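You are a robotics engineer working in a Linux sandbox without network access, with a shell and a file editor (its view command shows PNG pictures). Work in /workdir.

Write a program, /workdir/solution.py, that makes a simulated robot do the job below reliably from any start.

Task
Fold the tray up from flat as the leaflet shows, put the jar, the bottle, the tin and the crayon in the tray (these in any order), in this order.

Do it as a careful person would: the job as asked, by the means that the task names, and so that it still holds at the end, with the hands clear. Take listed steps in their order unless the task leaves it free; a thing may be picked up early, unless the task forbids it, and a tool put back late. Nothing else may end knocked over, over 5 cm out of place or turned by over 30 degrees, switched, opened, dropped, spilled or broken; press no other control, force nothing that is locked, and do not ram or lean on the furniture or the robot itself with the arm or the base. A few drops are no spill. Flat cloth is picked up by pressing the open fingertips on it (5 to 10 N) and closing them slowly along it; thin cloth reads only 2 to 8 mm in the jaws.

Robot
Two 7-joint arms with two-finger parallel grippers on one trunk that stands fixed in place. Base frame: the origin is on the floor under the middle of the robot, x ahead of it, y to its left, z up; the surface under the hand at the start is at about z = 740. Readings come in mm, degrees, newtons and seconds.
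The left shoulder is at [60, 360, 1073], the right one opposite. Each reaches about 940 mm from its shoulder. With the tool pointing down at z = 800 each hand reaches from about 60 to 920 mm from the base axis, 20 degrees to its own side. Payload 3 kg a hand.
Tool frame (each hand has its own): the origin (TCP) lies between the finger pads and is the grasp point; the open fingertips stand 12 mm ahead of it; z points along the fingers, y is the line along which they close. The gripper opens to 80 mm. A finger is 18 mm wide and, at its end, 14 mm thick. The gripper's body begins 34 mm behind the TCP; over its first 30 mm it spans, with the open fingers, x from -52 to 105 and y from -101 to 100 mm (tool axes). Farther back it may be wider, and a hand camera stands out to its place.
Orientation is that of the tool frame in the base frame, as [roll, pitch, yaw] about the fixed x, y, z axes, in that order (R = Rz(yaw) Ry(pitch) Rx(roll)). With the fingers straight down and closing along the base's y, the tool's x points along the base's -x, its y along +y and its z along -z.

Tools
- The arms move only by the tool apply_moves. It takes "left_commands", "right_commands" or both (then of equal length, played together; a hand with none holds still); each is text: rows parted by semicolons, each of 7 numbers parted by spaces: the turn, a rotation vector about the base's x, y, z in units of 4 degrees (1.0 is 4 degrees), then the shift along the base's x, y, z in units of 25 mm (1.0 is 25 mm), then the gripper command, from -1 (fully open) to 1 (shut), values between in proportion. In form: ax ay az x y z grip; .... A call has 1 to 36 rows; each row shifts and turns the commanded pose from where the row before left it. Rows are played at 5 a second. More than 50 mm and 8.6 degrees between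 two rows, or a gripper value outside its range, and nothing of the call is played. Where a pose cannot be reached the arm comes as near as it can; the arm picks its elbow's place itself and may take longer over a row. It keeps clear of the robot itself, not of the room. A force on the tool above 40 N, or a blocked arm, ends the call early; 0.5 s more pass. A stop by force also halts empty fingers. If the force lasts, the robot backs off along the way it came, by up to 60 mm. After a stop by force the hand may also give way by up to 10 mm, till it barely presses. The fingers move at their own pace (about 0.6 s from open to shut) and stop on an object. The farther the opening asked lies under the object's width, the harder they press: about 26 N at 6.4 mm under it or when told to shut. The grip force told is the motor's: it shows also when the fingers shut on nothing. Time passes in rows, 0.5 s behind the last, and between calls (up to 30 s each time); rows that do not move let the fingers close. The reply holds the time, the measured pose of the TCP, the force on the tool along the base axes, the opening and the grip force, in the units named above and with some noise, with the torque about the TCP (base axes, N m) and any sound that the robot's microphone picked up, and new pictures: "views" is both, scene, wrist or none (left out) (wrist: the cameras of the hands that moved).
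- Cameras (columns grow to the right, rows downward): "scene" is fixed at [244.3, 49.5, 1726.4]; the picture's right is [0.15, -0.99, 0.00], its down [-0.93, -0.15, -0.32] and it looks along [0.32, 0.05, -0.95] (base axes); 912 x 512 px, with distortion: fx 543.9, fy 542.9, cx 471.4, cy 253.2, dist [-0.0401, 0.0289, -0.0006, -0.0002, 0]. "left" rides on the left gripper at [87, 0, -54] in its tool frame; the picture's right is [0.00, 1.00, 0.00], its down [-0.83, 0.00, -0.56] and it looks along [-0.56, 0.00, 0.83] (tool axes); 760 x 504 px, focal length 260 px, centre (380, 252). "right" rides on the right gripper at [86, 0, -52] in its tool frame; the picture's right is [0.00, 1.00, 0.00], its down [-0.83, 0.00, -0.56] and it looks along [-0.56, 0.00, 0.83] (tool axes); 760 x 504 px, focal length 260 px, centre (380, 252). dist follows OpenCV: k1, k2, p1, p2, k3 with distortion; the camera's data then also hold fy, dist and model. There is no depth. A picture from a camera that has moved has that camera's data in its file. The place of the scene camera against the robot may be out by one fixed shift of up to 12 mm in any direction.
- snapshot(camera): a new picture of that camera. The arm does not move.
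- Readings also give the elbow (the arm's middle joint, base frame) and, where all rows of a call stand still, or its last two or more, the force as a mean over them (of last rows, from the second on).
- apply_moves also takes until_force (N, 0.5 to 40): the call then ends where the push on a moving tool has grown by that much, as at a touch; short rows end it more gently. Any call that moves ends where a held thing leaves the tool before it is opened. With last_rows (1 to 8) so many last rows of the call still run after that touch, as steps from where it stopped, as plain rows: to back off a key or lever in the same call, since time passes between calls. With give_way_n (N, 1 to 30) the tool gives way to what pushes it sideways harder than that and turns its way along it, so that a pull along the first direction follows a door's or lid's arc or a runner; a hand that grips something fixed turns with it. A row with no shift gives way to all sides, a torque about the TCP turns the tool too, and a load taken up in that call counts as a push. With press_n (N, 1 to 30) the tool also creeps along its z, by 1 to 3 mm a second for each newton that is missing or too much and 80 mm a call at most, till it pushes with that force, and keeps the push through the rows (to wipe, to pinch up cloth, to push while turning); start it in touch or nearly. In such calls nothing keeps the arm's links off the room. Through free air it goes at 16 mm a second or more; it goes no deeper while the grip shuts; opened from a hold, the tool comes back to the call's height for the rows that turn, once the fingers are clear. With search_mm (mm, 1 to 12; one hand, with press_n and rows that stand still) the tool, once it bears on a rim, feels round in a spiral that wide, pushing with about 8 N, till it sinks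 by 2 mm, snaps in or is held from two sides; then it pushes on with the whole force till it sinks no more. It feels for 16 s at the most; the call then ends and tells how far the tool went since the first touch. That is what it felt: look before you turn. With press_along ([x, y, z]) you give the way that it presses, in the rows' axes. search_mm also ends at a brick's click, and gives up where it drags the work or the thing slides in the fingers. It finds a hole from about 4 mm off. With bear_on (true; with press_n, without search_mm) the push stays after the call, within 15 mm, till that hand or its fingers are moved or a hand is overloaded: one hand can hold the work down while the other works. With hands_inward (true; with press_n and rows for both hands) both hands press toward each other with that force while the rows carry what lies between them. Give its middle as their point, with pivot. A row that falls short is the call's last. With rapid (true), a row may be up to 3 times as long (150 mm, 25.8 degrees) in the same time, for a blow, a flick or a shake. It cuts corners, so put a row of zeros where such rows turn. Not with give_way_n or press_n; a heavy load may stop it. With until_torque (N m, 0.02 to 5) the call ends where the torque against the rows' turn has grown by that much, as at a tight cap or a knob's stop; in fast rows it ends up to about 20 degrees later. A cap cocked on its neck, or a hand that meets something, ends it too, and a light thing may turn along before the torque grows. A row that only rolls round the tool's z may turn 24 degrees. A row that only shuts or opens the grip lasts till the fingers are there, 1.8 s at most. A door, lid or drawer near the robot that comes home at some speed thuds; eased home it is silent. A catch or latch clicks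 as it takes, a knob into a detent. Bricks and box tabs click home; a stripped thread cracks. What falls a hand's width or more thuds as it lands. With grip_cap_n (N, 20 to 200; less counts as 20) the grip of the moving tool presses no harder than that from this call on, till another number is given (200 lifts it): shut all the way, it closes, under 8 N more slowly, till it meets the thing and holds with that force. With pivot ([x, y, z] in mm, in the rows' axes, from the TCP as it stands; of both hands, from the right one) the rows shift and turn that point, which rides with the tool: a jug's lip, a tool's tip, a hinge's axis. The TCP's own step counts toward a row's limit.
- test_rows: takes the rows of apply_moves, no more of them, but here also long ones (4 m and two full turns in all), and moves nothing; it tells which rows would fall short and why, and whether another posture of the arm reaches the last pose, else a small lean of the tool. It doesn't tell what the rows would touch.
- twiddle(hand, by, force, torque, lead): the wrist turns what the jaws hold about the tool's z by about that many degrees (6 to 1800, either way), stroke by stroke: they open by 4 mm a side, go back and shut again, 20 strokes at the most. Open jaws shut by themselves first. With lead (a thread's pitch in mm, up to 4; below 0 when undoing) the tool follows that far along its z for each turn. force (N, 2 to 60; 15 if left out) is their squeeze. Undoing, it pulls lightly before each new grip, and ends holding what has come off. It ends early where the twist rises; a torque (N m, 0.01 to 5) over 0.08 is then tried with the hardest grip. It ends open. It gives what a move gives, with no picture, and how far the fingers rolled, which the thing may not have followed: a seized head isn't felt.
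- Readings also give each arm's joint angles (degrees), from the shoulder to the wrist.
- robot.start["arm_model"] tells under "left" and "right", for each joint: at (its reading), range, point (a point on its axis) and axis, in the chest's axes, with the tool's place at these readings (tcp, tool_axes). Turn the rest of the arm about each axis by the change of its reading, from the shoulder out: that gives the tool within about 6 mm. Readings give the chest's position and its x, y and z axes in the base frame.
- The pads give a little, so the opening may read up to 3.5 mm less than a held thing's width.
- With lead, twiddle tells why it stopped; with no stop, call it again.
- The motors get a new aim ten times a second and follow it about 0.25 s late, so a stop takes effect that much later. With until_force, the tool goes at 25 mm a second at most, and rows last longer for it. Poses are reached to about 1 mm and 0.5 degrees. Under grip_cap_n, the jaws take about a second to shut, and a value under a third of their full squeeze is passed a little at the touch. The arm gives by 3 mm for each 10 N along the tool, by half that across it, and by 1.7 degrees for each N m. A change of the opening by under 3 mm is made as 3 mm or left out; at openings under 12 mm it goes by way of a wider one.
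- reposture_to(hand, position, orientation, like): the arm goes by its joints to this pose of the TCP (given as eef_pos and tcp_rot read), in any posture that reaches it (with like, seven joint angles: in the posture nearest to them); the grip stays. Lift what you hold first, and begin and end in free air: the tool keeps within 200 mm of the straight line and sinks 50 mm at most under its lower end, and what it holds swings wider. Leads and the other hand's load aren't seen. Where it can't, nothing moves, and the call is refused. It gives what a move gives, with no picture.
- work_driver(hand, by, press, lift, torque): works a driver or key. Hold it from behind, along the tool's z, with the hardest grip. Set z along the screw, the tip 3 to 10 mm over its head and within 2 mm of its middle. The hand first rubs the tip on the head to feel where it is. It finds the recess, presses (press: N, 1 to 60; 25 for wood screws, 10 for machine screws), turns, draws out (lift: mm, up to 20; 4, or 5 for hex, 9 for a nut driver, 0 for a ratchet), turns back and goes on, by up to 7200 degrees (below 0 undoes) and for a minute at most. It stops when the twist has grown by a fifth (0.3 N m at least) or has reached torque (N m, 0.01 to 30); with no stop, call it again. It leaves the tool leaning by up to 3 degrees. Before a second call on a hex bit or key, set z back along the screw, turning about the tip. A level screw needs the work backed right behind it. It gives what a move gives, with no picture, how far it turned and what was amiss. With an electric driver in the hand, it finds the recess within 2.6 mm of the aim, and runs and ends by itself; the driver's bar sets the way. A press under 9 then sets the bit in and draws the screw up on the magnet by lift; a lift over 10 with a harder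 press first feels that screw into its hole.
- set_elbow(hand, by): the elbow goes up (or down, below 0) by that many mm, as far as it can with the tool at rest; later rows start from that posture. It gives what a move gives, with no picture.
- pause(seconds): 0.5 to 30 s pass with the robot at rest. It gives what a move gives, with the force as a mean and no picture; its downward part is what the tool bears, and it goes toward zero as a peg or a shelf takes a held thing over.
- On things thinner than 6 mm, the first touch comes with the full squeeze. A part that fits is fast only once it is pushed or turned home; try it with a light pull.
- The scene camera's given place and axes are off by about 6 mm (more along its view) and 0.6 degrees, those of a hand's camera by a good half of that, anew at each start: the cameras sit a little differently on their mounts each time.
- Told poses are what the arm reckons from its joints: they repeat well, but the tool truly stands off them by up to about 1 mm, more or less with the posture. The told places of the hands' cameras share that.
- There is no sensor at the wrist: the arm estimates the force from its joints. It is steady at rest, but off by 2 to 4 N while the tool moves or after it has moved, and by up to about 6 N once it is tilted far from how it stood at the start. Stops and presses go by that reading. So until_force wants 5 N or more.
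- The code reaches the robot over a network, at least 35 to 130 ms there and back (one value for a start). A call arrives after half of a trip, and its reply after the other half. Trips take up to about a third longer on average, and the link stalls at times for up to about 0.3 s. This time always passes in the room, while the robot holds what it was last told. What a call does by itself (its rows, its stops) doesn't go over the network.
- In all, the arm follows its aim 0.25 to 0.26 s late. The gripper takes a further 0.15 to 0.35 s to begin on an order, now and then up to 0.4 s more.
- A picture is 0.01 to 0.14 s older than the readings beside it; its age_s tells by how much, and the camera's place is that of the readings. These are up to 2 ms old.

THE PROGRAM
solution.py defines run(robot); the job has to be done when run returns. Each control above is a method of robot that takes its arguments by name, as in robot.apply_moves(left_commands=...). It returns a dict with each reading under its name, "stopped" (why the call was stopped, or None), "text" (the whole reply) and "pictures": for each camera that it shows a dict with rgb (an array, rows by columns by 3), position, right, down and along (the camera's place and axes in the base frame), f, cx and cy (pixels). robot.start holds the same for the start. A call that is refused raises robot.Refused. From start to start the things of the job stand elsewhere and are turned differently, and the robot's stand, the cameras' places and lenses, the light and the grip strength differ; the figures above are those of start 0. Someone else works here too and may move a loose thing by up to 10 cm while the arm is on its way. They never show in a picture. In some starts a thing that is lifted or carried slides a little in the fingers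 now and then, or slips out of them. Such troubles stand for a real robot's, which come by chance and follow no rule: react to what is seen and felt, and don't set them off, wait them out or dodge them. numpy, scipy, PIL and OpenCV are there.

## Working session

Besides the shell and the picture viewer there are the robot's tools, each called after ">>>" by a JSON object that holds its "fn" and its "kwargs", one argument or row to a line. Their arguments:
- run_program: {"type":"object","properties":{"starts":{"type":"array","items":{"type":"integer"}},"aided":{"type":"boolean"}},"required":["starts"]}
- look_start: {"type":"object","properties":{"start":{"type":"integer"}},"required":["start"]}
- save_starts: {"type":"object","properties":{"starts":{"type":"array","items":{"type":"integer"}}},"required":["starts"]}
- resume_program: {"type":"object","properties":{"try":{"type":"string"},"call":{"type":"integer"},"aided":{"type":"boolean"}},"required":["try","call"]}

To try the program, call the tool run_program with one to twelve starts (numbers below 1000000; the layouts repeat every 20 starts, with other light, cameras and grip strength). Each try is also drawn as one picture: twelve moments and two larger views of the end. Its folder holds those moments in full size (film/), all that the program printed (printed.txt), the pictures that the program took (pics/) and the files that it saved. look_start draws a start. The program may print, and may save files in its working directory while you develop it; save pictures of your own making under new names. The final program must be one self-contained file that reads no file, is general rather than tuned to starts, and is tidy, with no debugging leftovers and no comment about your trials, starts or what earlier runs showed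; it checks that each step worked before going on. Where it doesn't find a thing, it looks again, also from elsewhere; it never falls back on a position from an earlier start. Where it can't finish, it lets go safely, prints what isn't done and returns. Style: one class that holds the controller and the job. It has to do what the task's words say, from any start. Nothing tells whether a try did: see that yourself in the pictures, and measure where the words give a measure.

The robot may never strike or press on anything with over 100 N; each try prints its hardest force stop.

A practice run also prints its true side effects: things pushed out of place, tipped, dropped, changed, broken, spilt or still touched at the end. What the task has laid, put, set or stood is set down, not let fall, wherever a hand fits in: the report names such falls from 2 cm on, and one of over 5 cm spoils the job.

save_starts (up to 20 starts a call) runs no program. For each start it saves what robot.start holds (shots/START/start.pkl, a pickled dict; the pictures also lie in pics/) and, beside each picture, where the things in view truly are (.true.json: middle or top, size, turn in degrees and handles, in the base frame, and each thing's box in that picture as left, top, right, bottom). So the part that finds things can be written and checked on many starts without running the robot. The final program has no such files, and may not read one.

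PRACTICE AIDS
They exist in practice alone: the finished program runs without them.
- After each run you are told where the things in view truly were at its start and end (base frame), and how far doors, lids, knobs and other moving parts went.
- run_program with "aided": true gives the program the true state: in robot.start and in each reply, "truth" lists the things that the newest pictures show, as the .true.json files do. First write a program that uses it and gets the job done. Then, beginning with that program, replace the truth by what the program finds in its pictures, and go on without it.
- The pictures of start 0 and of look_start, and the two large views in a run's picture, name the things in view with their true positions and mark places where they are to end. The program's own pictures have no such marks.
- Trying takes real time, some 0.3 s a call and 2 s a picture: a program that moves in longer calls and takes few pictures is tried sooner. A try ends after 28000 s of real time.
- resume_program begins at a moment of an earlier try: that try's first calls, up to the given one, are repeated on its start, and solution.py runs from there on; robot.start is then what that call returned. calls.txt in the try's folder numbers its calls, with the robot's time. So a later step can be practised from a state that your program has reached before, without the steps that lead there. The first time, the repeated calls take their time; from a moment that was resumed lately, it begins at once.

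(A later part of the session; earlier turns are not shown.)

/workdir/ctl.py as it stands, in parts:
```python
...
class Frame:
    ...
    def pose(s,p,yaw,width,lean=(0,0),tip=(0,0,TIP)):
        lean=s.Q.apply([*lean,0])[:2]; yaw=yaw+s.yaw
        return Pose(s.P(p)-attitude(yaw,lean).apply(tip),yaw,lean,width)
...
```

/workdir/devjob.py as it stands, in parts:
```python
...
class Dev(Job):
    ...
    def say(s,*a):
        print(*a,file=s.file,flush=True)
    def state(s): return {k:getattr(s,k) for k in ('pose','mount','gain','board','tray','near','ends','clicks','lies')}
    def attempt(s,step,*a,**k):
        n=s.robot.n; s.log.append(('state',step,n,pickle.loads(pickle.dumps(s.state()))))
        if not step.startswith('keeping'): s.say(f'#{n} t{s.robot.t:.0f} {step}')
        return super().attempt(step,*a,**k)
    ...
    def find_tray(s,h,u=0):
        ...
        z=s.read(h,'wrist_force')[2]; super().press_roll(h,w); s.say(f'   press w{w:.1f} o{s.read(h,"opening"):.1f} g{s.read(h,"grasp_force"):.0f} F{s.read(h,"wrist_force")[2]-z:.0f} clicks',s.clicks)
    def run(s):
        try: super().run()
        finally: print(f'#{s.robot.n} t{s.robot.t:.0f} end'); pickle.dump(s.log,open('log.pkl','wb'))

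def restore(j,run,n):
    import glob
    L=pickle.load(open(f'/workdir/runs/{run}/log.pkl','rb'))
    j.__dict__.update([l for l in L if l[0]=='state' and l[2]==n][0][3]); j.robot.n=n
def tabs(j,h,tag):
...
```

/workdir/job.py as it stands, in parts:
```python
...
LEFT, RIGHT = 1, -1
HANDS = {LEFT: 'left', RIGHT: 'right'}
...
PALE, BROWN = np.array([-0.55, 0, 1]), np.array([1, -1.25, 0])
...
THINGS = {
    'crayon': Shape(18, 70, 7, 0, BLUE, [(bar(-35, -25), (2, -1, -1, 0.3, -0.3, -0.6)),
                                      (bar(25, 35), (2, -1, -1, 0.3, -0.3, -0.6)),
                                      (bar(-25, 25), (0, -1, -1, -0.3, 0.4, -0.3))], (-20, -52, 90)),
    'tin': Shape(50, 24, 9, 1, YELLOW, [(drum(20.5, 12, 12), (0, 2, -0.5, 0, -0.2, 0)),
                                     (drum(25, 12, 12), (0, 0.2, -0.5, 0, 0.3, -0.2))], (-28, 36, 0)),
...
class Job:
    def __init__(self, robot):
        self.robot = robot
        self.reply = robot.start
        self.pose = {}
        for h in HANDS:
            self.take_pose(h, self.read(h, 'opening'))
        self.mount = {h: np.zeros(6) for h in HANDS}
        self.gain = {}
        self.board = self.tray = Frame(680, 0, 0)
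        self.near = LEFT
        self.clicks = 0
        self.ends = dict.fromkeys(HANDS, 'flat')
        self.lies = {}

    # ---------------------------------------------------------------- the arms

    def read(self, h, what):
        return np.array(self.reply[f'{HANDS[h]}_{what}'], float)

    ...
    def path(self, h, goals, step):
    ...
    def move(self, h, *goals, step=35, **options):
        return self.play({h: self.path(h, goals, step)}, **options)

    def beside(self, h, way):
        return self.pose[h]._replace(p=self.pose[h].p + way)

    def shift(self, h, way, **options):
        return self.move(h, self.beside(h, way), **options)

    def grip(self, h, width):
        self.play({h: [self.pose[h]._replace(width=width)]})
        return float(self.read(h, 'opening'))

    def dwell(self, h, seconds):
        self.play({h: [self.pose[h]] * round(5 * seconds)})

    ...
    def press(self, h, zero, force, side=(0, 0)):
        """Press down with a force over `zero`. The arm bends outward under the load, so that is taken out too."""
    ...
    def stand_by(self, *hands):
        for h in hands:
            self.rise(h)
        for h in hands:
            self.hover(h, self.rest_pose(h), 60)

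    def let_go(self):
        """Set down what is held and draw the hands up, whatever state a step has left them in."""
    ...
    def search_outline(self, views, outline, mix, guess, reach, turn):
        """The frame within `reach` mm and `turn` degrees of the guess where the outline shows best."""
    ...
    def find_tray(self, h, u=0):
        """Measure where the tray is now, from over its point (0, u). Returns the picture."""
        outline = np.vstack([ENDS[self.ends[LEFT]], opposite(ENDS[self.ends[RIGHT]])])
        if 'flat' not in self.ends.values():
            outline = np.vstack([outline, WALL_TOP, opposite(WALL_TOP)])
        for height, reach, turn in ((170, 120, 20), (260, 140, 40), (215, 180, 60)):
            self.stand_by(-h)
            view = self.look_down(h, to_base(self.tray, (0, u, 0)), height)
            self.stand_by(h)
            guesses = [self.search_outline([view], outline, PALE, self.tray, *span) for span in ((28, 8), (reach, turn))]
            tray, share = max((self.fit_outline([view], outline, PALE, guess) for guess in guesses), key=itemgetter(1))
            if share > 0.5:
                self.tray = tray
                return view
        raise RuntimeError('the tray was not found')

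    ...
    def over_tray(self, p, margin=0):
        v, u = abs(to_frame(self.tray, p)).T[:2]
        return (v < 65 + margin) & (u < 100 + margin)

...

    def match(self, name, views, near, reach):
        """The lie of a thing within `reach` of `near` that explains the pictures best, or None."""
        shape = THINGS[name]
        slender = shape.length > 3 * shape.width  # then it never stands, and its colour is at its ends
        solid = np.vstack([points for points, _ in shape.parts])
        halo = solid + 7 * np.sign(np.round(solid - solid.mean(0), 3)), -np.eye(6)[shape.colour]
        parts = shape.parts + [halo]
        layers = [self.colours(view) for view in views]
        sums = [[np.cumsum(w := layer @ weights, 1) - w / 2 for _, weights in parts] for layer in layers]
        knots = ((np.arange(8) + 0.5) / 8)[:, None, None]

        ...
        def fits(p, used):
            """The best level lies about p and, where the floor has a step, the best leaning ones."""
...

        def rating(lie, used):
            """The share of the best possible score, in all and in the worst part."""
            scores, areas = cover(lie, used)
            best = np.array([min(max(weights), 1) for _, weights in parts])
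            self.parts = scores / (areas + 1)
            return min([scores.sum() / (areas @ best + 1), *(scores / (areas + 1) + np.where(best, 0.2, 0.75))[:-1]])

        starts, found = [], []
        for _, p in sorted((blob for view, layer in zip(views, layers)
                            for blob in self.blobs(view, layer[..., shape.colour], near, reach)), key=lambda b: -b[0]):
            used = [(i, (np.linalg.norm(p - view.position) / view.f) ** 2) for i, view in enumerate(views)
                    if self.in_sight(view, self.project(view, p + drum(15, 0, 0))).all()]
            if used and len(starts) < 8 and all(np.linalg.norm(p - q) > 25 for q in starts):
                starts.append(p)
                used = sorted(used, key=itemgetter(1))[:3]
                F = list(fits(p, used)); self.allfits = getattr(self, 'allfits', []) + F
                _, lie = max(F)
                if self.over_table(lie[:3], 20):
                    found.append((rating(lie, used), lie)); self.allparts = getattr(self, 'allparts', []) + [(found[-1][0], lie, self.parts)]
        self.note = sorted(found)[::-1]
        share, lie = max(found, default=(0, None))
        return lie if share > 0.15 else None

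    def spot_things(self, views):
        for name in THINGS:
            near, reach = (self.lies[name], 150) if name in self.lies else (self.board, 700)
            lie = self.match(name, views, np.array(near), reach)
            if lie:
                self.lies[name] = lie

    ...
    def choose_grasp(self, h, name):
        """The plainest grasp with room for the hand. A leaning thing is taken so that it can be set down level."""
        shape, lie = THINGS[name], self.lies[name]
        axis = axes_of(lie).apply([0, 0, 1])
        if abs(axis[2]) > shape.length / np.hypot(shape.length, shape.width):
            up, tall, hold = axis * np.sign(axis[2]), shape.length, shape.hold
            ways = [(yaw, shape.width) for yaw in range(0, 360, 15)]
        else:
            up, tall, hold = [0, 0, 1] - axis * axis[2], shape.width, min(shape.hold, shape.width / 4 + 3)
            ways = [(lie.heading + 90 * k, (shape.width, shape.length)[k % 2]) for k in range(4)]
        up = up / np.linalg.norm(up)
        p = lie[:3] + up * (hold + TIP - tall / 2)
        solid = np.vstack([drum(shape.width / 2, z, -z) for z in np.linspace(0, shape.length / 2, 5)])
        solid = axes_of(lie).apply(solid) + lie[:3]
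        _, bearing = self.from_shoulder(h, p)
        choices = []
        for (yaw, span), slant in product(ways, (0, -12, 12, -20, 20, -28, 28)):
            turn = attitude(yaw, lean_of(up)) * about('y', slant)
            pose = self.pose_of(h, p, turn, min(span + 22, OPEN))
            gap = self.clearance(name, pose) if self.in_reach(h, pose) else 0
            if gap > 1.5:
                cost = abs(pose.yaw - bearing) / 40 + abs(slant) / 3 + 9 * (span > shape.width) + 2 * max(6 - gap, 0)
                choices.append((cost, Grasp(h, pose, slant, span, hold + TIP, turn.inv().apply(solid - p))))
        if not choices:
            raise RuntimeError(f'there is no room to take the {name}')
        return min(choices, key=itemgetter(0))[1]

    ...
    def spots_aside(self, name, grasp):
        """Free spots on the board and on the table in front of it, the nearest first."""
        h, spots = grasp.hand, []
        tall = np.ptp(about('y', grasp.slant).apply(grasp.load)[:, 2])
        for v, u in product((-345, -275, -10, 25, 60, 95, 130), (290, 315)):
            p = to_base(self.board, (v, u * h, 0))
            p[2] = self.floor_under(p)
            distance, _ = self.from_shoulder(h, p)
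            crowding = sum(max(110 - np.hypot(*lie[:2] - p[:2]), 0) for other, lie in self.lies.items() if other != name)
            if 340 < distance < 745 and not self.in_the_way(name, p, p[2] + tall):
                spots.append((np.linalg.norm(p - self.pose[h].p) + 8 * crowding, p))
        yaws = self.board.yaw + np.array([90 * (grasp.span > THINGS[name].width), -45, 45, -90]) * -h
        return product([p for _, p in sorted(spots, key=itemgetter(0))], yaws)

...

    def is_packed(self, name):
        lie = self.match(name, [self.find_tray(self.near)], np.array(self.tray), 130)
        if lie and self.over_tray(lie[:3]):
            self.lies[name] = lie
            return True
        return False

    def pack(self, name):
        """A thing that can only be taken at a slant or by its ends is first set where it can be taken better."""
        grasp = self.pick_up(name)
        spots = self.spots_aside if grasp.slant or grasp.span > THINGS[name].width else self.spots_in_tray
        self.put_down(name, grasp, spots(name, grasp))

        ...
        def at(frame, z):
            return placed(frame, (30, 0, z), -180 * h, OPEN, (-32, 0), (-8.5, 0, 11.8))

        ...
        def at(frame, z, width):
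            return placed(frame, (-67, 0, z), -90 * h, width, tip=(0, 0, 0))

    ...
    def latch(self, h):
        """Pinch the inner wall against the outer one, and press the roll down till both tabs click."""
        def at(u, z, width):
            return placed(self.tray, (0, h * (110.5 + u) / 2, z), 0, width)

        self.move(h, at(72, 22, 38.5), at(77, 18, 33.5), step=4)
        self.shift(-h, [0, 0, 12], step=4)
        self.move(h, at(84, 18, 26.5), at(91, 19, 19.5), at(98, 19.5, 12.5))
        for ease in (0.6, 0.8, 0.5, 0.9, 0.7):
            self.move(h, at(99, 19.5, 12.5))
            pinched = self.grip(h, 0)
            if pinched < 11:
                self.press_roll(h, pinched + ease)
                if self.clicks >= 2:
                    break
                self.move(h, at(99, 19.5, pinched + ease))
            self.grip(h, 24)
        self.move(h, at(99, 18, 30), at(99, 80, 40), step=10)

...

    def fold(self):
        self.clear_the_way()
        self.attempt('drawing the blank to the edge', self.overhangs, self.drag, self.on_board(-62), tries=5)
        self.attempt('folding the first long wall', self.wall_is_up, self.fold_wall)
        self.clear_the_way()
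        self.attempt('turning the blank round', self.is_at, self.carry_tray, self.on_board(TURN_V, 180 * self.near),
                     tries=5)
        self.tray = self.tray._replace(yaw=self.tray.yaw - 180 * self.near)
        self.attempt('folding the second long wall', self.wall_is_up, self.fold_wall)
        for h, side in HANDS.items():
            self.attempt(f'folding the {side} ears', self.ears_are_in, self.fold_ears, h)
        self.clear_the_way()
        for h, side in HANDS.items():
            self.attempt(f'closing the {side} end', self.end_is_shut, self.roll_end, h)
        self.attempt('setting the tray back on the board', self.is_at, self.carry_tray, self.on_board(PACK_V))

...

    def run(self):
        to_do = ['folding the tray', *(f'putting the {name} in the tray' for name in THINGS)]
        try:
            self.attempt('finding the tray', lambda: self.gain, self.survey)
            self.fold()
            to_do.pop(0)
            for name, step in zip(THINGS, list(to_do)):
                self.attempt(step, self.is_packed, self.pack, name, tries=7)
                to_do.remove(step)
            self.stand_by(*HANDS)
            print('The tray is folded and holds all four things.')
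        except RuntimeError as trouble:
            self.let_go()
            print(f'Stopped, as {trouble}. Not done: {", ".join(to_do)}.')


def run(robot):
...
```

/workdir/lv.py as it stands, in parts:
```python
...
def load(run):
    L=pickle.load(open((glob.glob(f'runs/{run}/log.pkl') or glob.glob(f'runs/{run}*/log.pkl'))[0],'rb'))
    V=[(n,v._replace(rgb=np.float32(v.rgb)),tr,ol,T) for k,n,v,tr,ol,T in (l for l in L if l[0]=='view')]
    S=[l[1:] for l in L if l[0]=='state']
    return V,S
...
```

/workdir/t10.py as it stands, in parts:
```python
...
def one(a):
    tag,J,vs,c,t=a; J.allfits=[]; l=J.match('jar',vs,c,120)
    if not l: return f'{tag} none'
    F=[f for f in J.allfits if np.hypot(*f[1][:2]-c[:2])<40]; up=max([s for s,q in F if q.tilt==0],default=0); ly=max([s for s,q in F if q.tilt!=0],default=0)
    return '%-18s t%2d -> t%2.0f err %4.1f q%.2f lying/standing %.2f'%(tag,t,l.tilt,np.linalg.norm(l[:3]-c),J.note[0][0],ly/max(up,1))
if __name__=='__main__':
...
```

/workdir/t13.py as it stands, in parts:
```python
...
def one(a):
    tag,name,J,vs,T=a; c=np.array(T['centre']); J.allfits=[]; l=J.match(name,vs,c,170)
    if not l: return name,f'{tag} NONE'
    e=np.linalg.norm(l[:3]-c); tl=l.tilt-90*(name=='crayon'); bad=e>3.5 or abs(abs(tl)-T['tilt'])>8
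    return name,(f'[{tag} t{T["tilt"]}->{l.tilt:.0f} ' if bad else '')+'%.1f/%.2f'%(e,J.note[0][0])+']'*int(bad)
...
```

View /workdir/tmp/m.jpg

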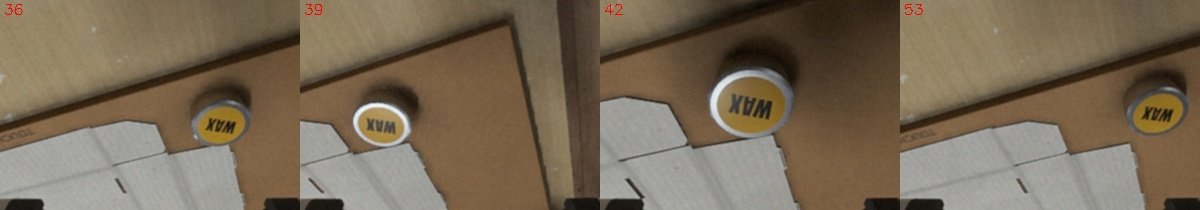

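```bash
cd /workdir && python3 - <<'EOF'
s=open('/workdir/job.py').read()
def rep(a,b):
    global s
    assert s.count(a)==1,(s.count(a),a)
    s=s.replace(a,b)
rep("np.where(best, 0.2, 0.75)","np.where(best, 0.2, 0.55)")
rep("""        lie = self.match(name, [self.find_tray(self.near)], np.array(self.tray), 130)
        if lie and self.over_tray(lie[:3]):
            self.lies[name] = lie
            return True
        return False
""","""        \"\"\"Whether the thing shows in the tray, where it was left.\"\"\"
        view = self.find_tray(self.near)
        if name not in self.lies or not self.over_tray(self.lies[name][:3]):
            return False
        lie = self.match(name, [view], np.array(self.lies[name]), 60)
        if lie:
            self.lies[name] = lie
        return lie and self.over_tray(lie[:3])
""")
open('/workdir/job.py','w').write(s)
s=open('t10.py').read()
s=s.replace("J.allfits=[];","J.allfits=[]; J.allparts=[];").replace("lying/standing %.2f'%(tag,t,l.tilt,np.linalg.norm(l[:3]-c),J.note[0][0],ly/max(up,1))","cap %.2f'%(tag,t,l.tilt,np.linalg.norm(l[:3]-c),J.note[0][0],max(J.allparts,key=lambda a:a[0])[2][1])")
open('t10.py','w').write(s)
EOF
OMP_NUM_THREADS=1 python3 t10.py | awk '{printf "%s | ", $0} NR%2==0{print ""}' | sed 's/  */ /g'
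cat > solution.py <<'EOF'
import sys; sys.path.insert(0,'/workdir')
from devjob import *
class D(Dev):
    on=False
    def play(s,paths,**o):
        r=super().play(paths,**o)
        if s.on and LEFT in paths: tabs(s,LEFT,str(s.robot.n))
        return r
    def press_roll(s,h,w):
        s.on=True; tabs(s,h,'pinch'); super().press_roll(h,w); s.on=False
    def hold_tray(s,h):
        super().hold_tray(h); s.F0=s.read(-h,'wrist_force')
def run(robot):
    j=D(robot); run,n,h='048_start5',275,LEFT
    restore(j,run,n); j.clicks=0
    try: j.attempt('closing',j.end_is_shut,j.roll_end,h,tries=1)
    finally: print(open('log.txt').read())
EOF
```

```text
039_start0 sv t 0 -> t 0 err 2.3 q0.34 cap -0.06 | 039_start0 70 t 0 -> t90 err 41.1 q0.52 cap -0.03 | 
039_start0 85 t 0 -> t 0 err 2.1 q0.52 cap -0.03 | 039_start0 88 t 0 -> t 0 err 2.0 q0.44 cap -0.06 | 
039_start0 85+ t 0 -> t 0 err 1.3 q0.50 cap -0.05 | 039_start26 sv t 0 -> t 0 err 2.1 q0.36 cap -0.05 | 
040_start2 sv t 0 -> t 0 err 1.2 q0.49 cap -0.06 | 040_start7 sv t90 -> t90 err 1.5 q0.44 cap -0.09 | 
040_start7 447 t90 -> t90 err 2.2 q0.43 cap -0.06 | 040_start7 450 t90 -> t90 err 1.7 q0.45 cap -0.06 | 
040_start7 453 t90 -> t90 err 2.2 q0.45 cap -0.10 | 040_start7 447+ t90 -> t90 err 1.8 q0.43 cap -0.07 | 
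040_start8 sv t 0 -> t 0 err 1.8 q0.39 cap -0.07 | 040_start9 sv t 0 -> t 0 err 3.3 q0.30 cap -0.07 | 
040_start13 sv t 0 -> t 0 err 2.3 q0.45 cap -0.08 | 040_start13 116 t 0 -> t 0 err 0.7 q0.34 cap -0.07 | 
040_start13 119 t 0 -> t 0 err 1.2 q0.27 cap -0.18 | 040_start13 413 t 0 -> t 0 err 1.0 q0.45 cap -0.05 | 
040_start13 416 t 0 -> t 0 err 0.7 q0.26 cap -0.20 | 040_start13 505 t 0 -> t 0 err 1.8 q0.48 cap -0.07 | 
040_start13 508 t 0 -> t 0 err 0.8 q0.31 cap -0.10 | 040_start13 511 t 0 -> t 0 err 1.3 q0.48 cap -0.07 | 
040_start13 521 t 0 -> t 0 err 1.7 q0.48 cap -0.07 | 040_start13 524 t 0 -> t 0 err 1.3 q0.31 cap -0.09 | 
040_start13 527 t 0 -> t 0 err 0.8 q0.47 cap -0.08 | 040_start13 116+ t 0 -> t 0 err 0.6 q0.30 cap -0.14 | 
040_start13 413+ t 0 -> t 0 err 0.7 q0.33 cap -0.14 | 040_start13 440+ t 0 -> t 0 err 0.5 q0.33 cap -0.14 | 
040_start13 505+ t 0 -> t 0 err 1.1 q0.40 cap -0.09 | 040_start13 521+ t 0 -> t 0 err 1.3 q0.39 cap -0.08 | 
22 sv t 0 -> t 0 err 2.3 q0.50 cap -0.05 | 22 + t 0 -> t 0 err 1.5 q0.48 cap -0.07 | 
26 sv t 0 -> t 0 err 0.9 q0.37 cap -0.05 | 26 + t 0 -> t 0 err 2.5 q0.44 cap -0.08 | 
27 sv t90 -> t90 err 2.0 q0.43 cap -0.08 | 27 + t90 -> t90 err 2.8 q0.44 cap -0.07 | 
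33 sv t 0 -> t 0 err 1.6 q0.46 cap -0.08 | 33 + t 0 -> t 0 err 1.0 q0.45 cap -0.07 | 
```

>>> {"fn": "resume_program", "kwargs": {
  "try": "048_start5",
  "call": 275,
  "aided": true
}}

```text
start 5: the program ran to its end; ended at 587 s after 89 calls; force stops 0; side effects: none; picture: runs/049_start5/film.png
truly, at the start (base frame, mm): tray middle [695.0, 131.0, 759.0], turned -92.0 degrees; jar middle [855.0, 384.0, 784.0], turned 117.0 degrees; tray inside top [699.0, 131.0, 761.0], turned -92.0 degrees; bottle middle [810.0, -141.0, 784.0], turned -49.0 degrees; tin middle [575.0, 374.0, 770.0], turned -93.0 degrees; crayon middle [542.0, -140.0, 767.0], turned -59.0 degrees; tray right inner wall middle [687.0, -71.0, 759.0], turned to 0.0 degrees (shut 90.0, open 0.0); tray right front ear middle [595.0, 0.0, 759.0], turned to 0.0 degrees (shut 90.0, open 0.0); tray right wall top middle [688.0, -39.0, 759.0], turned to 0.0 degrees (shut 90.0, open 0.0); tray left front ear middle [606.0, 269.0, 759.0], turned to 0.0 degrees (shut 90.0, open 0.0); tray right outer wall middle [689.0, -7.0, 759.0], turned to 0.0 degrees (shut 90.0, open 0.0); tray left inner wall middle [703.0, 332.0, 759.0], turned to 0.0 degrees (shut 90.0, open 0.0); tray left wall top middle [702.0, 300.0, 759.0], turned to 0.0 degrees (shut 90.0, open 0.0); tray left outer wall middle [700.0, 268.0, 759.0], turned to 0.0 degrees (shut 90.0, open 0.0); tray right back ear middle [784.0, -8.0, 759.0], turned to 0.0 degrees (shut 90.0, open 0.0); tray front wall middle [599.0, 135.0, 759.0], turned to 0.0 degrees (shut 90.0, open 0.0)
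truly, at the end (base frame, mm): tray middle [582.0, 136.0, 759.0], turned 88.0 degrees; jar middle [855.0, 384.0, 784.0], turned 117.0 degrees; tray inside top [578.0, 136.0, 761.0], turned 88.0 degrees; bottle middle [810.0, -141.0, 784.0], turned -49.0 degrees; tin middle [458.0, 432.0, 752.0], turned -96.0 degrees; crayon middle [433.0, -147.0, 749.0], turned -3.0 degrees; tray left inner wall middle [574.0, -66.0, 760.0], turned to 0.0 degrees (shut 90.0, open 0.0); tray left wall top middle [576.0, -34.0, 760.0], turned to 0.0 degrees (shut 90.0, open 0.0); tray right wall top middle [586.0, 241.0, 818.0], turned to 88.6 degrees (shut 90.0, open 0.0); tray left back ear middle [540.0, 30.0, 788.0], turned to 84.7 degrees (shut 90.0, open 0.0); tray right outer wall middle [586.0, 245.0, 789.0], turned to 89.5 degrees (shut 90.0, open 0.0); tray left outer wall middle [577.0, -1.0, 760.0], turned to 0.1 degrees (shut 90.0, open 0.0); tray right inner wall middle [586.0, 237.0, 789.0], turned to 90.7 degrees (shut 90.0, open 0.0); tray right front ear middle [624.0, 240.0, 788.0], turned to 89.6 degrees (shut 90.0, open 0.0); tray left front ear middle [616.0, 28.0, 788.0], turned to 87.2 degrees (shut 90.0, open 0.0); tray back wall middle [515.0, 139.0, 789.0], turned to 87.9 degrees (shut 90.0, open 0.0)
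truly, parts that move: tray right inner wall turns from 90 (shut) to 0 (open) degrees: 0 at the start, 0 to 110.8 on the way, 90.7 at the end; tray right front ear turns from 90 (shut) to 0 (open) degrees: 0 at the start, -22.5 to 151.8 on the way, 89.6 at the end; tray right wall top turns from 90 (shut) to 0 (open) degrees: 0 at the start, 0 to 89.6 on the way, 88.6 at the end; tray left front ear turns from 90 (shut) to 0 (open) degrees: 0 at the start, -22.5 to 149.6 on the way, 87.2 at the end; tray right outer wall turns from 90 (shut) to 0 (open) degrees: 0 at the start, 0 to 90 on the way, 89.5 at the end; tray left inner wall turns from 90 (shut) to 0 (open) degrees: 0 at the start, 0 to 0 on the way, 0 at the end; tray left wall top turns from 90 (shut) to 0 (open) degrees: 0 at the start, 0 to 0 on the way, 0 at the end; tray left outer wall turns from 90 (shut) to 0 (open) degrees: 0 at the start, 0 to 0.5 on the way, 0.1 at the end
 c0 89.7 70.5 107.2 tab u99.05 z3.03
305    at 0.5 104.2 15.9 cmd -2.4 105.3 8.3 F 3 0 16 o11.2 g2 c0 89.7 70.5 107.2 tab u99.05 z3.03
307    at 0.5 104.2 15.9 cmd -1.9 105.0 6.5 F 0 1 21 o11.2 g2 c0 89.7 70.5 107.2 tab u99.05 z3.03
309    at 0.6 104.2 15.9 cmd -1.9 105.0 6.5 F 0 1 21 o11.2 g3 c0 89.7 70.5 107.2 tab u99.05 z3.03
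311    at 0.6 104.2 15.8 cmd -2.4 104.9 5.1 F 1 2 25 o11.2 g2 c0 89.7 70.5 107.2 tab u99.05 z3.03
313    at 0.6 104.2 15.8 cmd -2.4 104.9 5.1 F 1 2 25 o11.2 g2 c0 89.7 70.5 107.2 tab u99.05 z3.03
315    at 0.6 104.2 15.8 cmd -2.6 105.4 4.1 F -3 1 28 o11.2 g3 c0 89.7 70.5 107.2 tab u99.05 z3.03
317    at 0.6 104.2 15.8 cmd -3.7 105.5 4.3 F 1 0 27 o11.2 g3 c0 89.7 70.5 107.2 tab u99.05 z3.03
319    at 0.6 104.2 15.8 cmd -3.7 105.5 4.3 F 1 1 27 o11.2 g3 c0 89.7 70.5 107.2 tab u99.05 z3.03
pinch  at -0.4 104.4 19.7 cmd 0.0 104.8 19.5 F 0 2 0 o9.2 g21 c0 90.0 69.5 110.5 tab u101.44 z3.05
326    at -0.4 104.3 19.7 cmd 0.0 104.8 19.5 F -0 2 -0 o9.2 g6 c0 90.0 69.9 110.1 tab u101.43 z3.01
328    at -0.5 104.4 19.6 cmd 0.0 104.8 19.5 F -0 2 0 o9.2 g21 c0 89.9 70.7 109.3 tab u101.40 z2.93
pinch  at 0.1 104.4 19.8 cmd 0.0 104.8 19.5 F -0 1 0 o9.2 g21 c0 90.0 69.2 110.8 tab u101.46 z3.09
335    at -0.0 104.5 19.7 cmd 0.0 104.8 19.5 F -0 1 0 o9.5 g2 c0 89.9 69.8 109.8 tab u101.02 z3.03
337    at 0.1 104.4 19.7 cmd 0.0 104.8 19.5 F -0 1 -0 o9.5 g2 c0 89.9 69.8 109.8 tab u101.02 z3.03
339    at 0.3 104.8 15.7 cmd 0.0 104.8 13.5 F 0 2 5 o9.9 g2 c0 89.8 73.6 106.1 tab u100.98 z2.60
341    at 0.6 104.8 14.9 cmd -1.3 105.5 7.6 F -2 1 16 o9.9 g3 c2 89.6 80.8 99.1 tab u100.99 z1.77
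344    at 0.5 105.0 14.7 cmd -2.3 105.6 6.1 F 0 1 20 o9.5 g2 c2 89.6 82.6 97.8 tab u101.47 z1.55
345    at 0.5 105.0 14.7 cmd -2.3 105.6 6.1 F 0 1 20 o9.5 g2 c2 89.6 82.6 97.8 tab u101.47 z1.55
347    at 0.5 105.0 14.6 cmd -2.3 105.6 6.1 F -0 1 20 o9.5 g2 c2 89.6 82.8 97.6 tab u101.47 z1.52
349    at 0.5 104.8 14.0 cmd -2.3 105.6 4.9 F -3 -0 22 o15.6 g0 c2 89.6 89.6 90.8 tab u101.41 z0.70
351    at 0.5 104.6 14.0 cmd -3.2 105.1 5.0 F -0 0 21 o15.6 g0 c2 89.6 89.6 90.8 tab u101.41 z0.70
353    at 0.5 104.6 14.0 cmd -3.2 105.1 5.0 F -0 0 21 o15.6 g0 c2 89.6 89.6 90.8 tab u101.41 z0.70
#275 t0 closing
  tray v-138 u-0 y0.4 q1.00 err 1 -0 -0.3 F=86 B=82 LF=88 LB=86 RF=89 RB=85
   press w9.8 o11.2 g3 F27 clicks 0
   press w10.0 o9.2 g21 F-0 clicks 0
   press w9.7 o15.6 g0 F21 clicks 2
  tray v-138 u-0 y-0.0 q1.00 err 1 -0 -0.5 F=88 B=88 LF=87 LB=85 RF=90 RB=90 Ro=90 Rt=89 Ri=91
```

```bash
cd /workdir && head -8 runs/049_start5/printed.txt
```

```text
pinch  at -0.4 104.2 19.7 cmd 0.0 104.8 19.5 F 0 1 0 o9.2 g21 c0 89.9 70.6 109.5 tab u101.50 z2.94
299    at -0.4 104.2 19.7 cmd 0.0 104.8 19.5 F 0 1 0 o11.6 g3 c0 89.7 70.1 107.2 tab u98.65 z3.10
301    at -0.4 104.1 19.8 cmd 0.0 104.8 19.5 F 0 1 0 o10.9 g2 c0 89.8 70.5 107.3 tab u99.15 z3.01
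303    at 0.4 104.2 16.0 cmd 0.0 104.8 13.5 F -2 2 7 o11.2 g3 c0 89.7 70.5 107.2 tab u99.05 z3.03
305    at 0.5 104.2 15.9 cmd -2.4 105.3 8.3 F 3 0 16 o11.2 g2 c0 89.7 70.5 107.2 tab u99.05 z3.03
307    at 0.5 104.2 15.9 cmd -1.9 105.0 6.5 F 0 1 21 o11.2 g2 c0 89.7 70.5 107.2 tab u99.05 z3.03
309    at 0.6 104.2 15.9 cmd -1.9 105.0 6.5 F 0 1 21 o11.2 g3 c0 89.7 70.5 107.2 tab u99.05 z3.03
311    at 0.6 104.2 15.8 cmd -2.4 104.9 5.1 F 1 2 25 o11.2 g2 c0 89.7 70.5 107.2 tab u99.05 z3.03
```

```bash
cd /workdir && python3 - <<'EOF'
s=open('/workdir/job.py').read()
def rep(a,b):
    global s
    assert s.count(a)==1,(s.count(a),a)
    s=s.replace(a,b)
a=s.index("        self.move(h, at(84, 18, 26.5)"); b=s.index("    def fold(self):")
s=s[:a]+'''        self.move(h, at(84, 18, 26.5), at(91, 19, 19.5), at(98, 19.5, 12.5), at(99, 19.5, 12.5))
        for ease in (0.6, 0.4, 0.8) * 4:
            pinched = self.grip(h, 0)
            if pinched > 11:  # the tabs stub on the floor
                self.grip(h, 24)
                continue
            self.grip(h, pinched + ease)  # loose enough to let the inner wall slide, yet over its slots
            self.dwell(h, 1.6)
            if self.read(h, 'opening') < pinched + 1.1 and self.read(h, 'grasp_force') < 12:
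                if self.press_home(h):
                    break
                self.move(h, at(99, 19.5, pinched + ease))
        self.grip(h, max(self.pose[h].width, 16))
        self.move(h, at(99, 19.5, 30), at(99, 80, 40), step=10)

    def press_home(self, h):
        """Bear on the roll with the gripper's body. Tells whether both tabs have clicked."""
        zero = self.read(h, 'wrist_force')
        self.shift(h, [0, 0, -6], step=1.5)
        for force in (20, 24, 27):
            self.press(h, zero, force)
            self.dwell(h, 2)
            if self.clicks >= 2:
                self.move(h, self.beside(h, [0, 0, -1.2])._replace(width=16))
                self.press(h, zero, 22)
                self.dwell(h, 1)
                return True
        return False

'''+s[b:]
rep('''    def match(self, name, views, near, reach):
        """The lie of a thing within `reach` of `near` that explains the pictures best, or None."""
''','''    def candidates(self, name, views, near, reach):
        """Lies of a thing within `reach` of `near`, each with a rating of how well it explains the pictures."""
''')
rep("            self.parts = scores / (areas + 1)\n","")
rep("""                F = list(fits(p, used)); self.allfits = getattr(self, 'allfits', []) + F
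                _, lie = max(F)
""","""                _, lie = max(fits(p, used))
""")
rep("        starts, found = [], []\n","        starts = []\n")
a=s.index("                    found.append((rating"); b=s.index("    def spot_things")
s=s[:a]+'''                    yield rating(lie, used), lie

    def match(self, name, views, near, reach):
        rating, lie = max(self.candidates(name, views, near, reach), default=(0, None))
        return lie if rating > 0.15 else None

'''+s[b:]
rep("(0, -12, 12, -20, 20, -28, 28)","(0, -12, 12, -20, 20, -28, 28, -36, 36, -45, 45)")
a=s.index("    def is_packed"); b=s.index("    def pack(")
s=s[:a]+'''    def is_packed(self, name):
        """Whether the thing shows in the tray, about where it was left."""
        self.packed.discard(name)
        view = self.find_tray(self.near)
        if name in self.lies and self.over_tray(self.lies[name][:3]):
            lie = self.match(name, [view], np.array(self.lies[name]), 60)
            if lie and self.over_tray(lie[:3]):
                self.lies[name] = lie
                self.packed.add(name)
        return name in self.packed

'''+s[b:]
rep("        self.lies = {}\n","        self.lies = {}\n        self.packed = set()\n")
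a=s.index("    def run(self):"); b=s.index("def run(robot):")
s=s[:a]+'''    def run(self):
        try:
            self.attempt('finding the tray', lambda: self.gain, self.survey)
            self.fold()
            for name in 2 * list(THINGS):  # the second round sees that all are still there
                self.attempt(f'putting the {name} in the tray', self.is_packed, self.pack, name, tries=7)
            self.stand_by(*HANDS)
            print('The tray is folded and holds all four things.')
        except RuntimeError as trouble:
            self.let_go()
            undone = ['folding the tray'] * (set(self.ends.values()) != {'shut'})
            undone += [f'putting the {name} in the tray' for name in THINGS if name not in self.packed]
            print(f'Stopped, as {trouble}. Not done: {", ".join(undone) or "parking the hands"}.')


'''+s[b:]
open('/workdir/job.py','w').write(s)

d=open('/workdir/devjob.py').read()
a=d.index("    def press_roll"); b=d.index("    def run(s):")
d=d[:a]+'''    def press_home(s,h):
        o=s.read(h,"opening"); r=super().press_home(h); s.say(f'   press o{o:.1f} clicks',s.clicks); return r
    def candidates(s,*a):
        s.note=sorted(super().candidates(*a))[::-1]; return s.note
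'''+d[b:]
d=d.replace("'clicks','lies')","'clicks','lies','packed')")
open('/workdir/devjob.py','w').write(d)
t=open('t13.py').read()
t=t.replace("J.allfits=[]; l=J.match(name,vs,c,170)","q,l=max(J.candidates(name,vs,c,170),default=(0,None))").replace("J.note[0][0]","q")
open('t13.py','w').write(t)
EOF
python3 -m pyflakes job.py 2>&1 | head; awk 'length>120{print FILENAME": "FNR": "length}' job.py; python3 -c "import job"; cp job.py solution.py
python3 - <<'EOF'
import json,glob,numpy as np
for k in range(20):
    T={}
    for f in glob.glob(f'/workdir/shots/{k}/pics/*.true.json')+glob.glob(f'/workdir/shots/{k}/*.true.json'):
        d=json.load(open(f)); d=d if isinstance(d,list) else d.get('things',d)
        for t in d: T[t['name']]=t
    print(k,*[f"{n}{np.int32(T[n]['centre'][:2]).tolist()}" for n in ('tray','jar','bottle') if n in T],end=' | ' if k%2==0 else '\n')
EOF
```

```text
python3.13: No module named pyflakes
job.py: 515: 121
job.py: 783: 121
0 tray[610, 150] jar[660, 481] bottle[771, -107] | 1 tray[597, -42] jar[700, 231] bottle[682, -344]
2 tray[595, 75] jar[742, 308] bottle[751, -200] | 3 tray[706, 117] jar[825, 462] bottle[755, -160]
4 tray[658, 41] jar[817, 283] bottle[786, -271] | 5 tray[695, 131] jar[855, 384] bottle[810, -141]
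6 tray[750, 57] jar[884, 339] bottle[850, -227] | 7 tray[694, 94] jar[789, 493] bottle[795, -237]
8 tray[693, -69] jar[862, 153] bottle[832, -359] | 9 tray[702, 162] jar[783, 499] bottle[862, -167]
10 tray[703, -35] jar[839, 300] bottle[719, -311] | 11 tray[597, -21] jar[596, 328] bottle[744, -327]
12 tray[648, 97] jar[683, 401] bottle[682, -195] | 13 tray[603, 132] jar[678, 395] bottle[636, -212]
14 tray[653, -52] jar[821, 249] bottle[808, -308] | 15 tray[700, 110] jar[694, 431] bottle[826, -157]
16 tray[656, -19] jar[645, 265] bottle[652, -299] | 17 tray[694, 19] jar[729, 321] bottle[795, -272]
18 tray[642, 26] jar[707, 306] bottle[687, -262] | 19 tray[696, 38] jar[850, 352] bottle[804, -295]
```

```bash
cd /workdir && python3 - <<'EOF'
s=open('/workdir/job.py').read()
def rep(a,b):
    global s
    assert s.count(a)==1,(s.count(a),a)
    s=s.replace(a,b)
rep("        self.grip(h, max(self.pose[h].width, 16))\n","")
rep("""            guesses = [self.search_outline([view], outline, PALE, self.tray, *span) for span in ((28, 8), (reach, turn))]
""","""            guesses = [self.search_outline([view], outline, PALE, self.tray, *span) for span in ((28, 8), wide)]
""")
rep("for height, reach, turn in ((170, 120, 20), (260, 140, 40), (215, 180, 60)):","for height, *wide in ((170, 120, 20), (260, 140, 40), (215, 180, 60)):")
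rep("""            crowding = sum(max(110 - np.hypot(*lie[:2] - p[:2]), 0) for other, lie in self.lies.items() if other != name)
""","""            crowding = sum(max(110 - np.hypot(*self.lies[other][:2] - p[:2]), 0) for other in self.lies.keys() - {name})
""")
open('/workdir/job.py','w').write(s)
EOF
awk 'length>120{print FILENAME": "FNR": "length}' job.py; python3 -c "import job" && cp job.py solution.py
```

```text
(no output)
```

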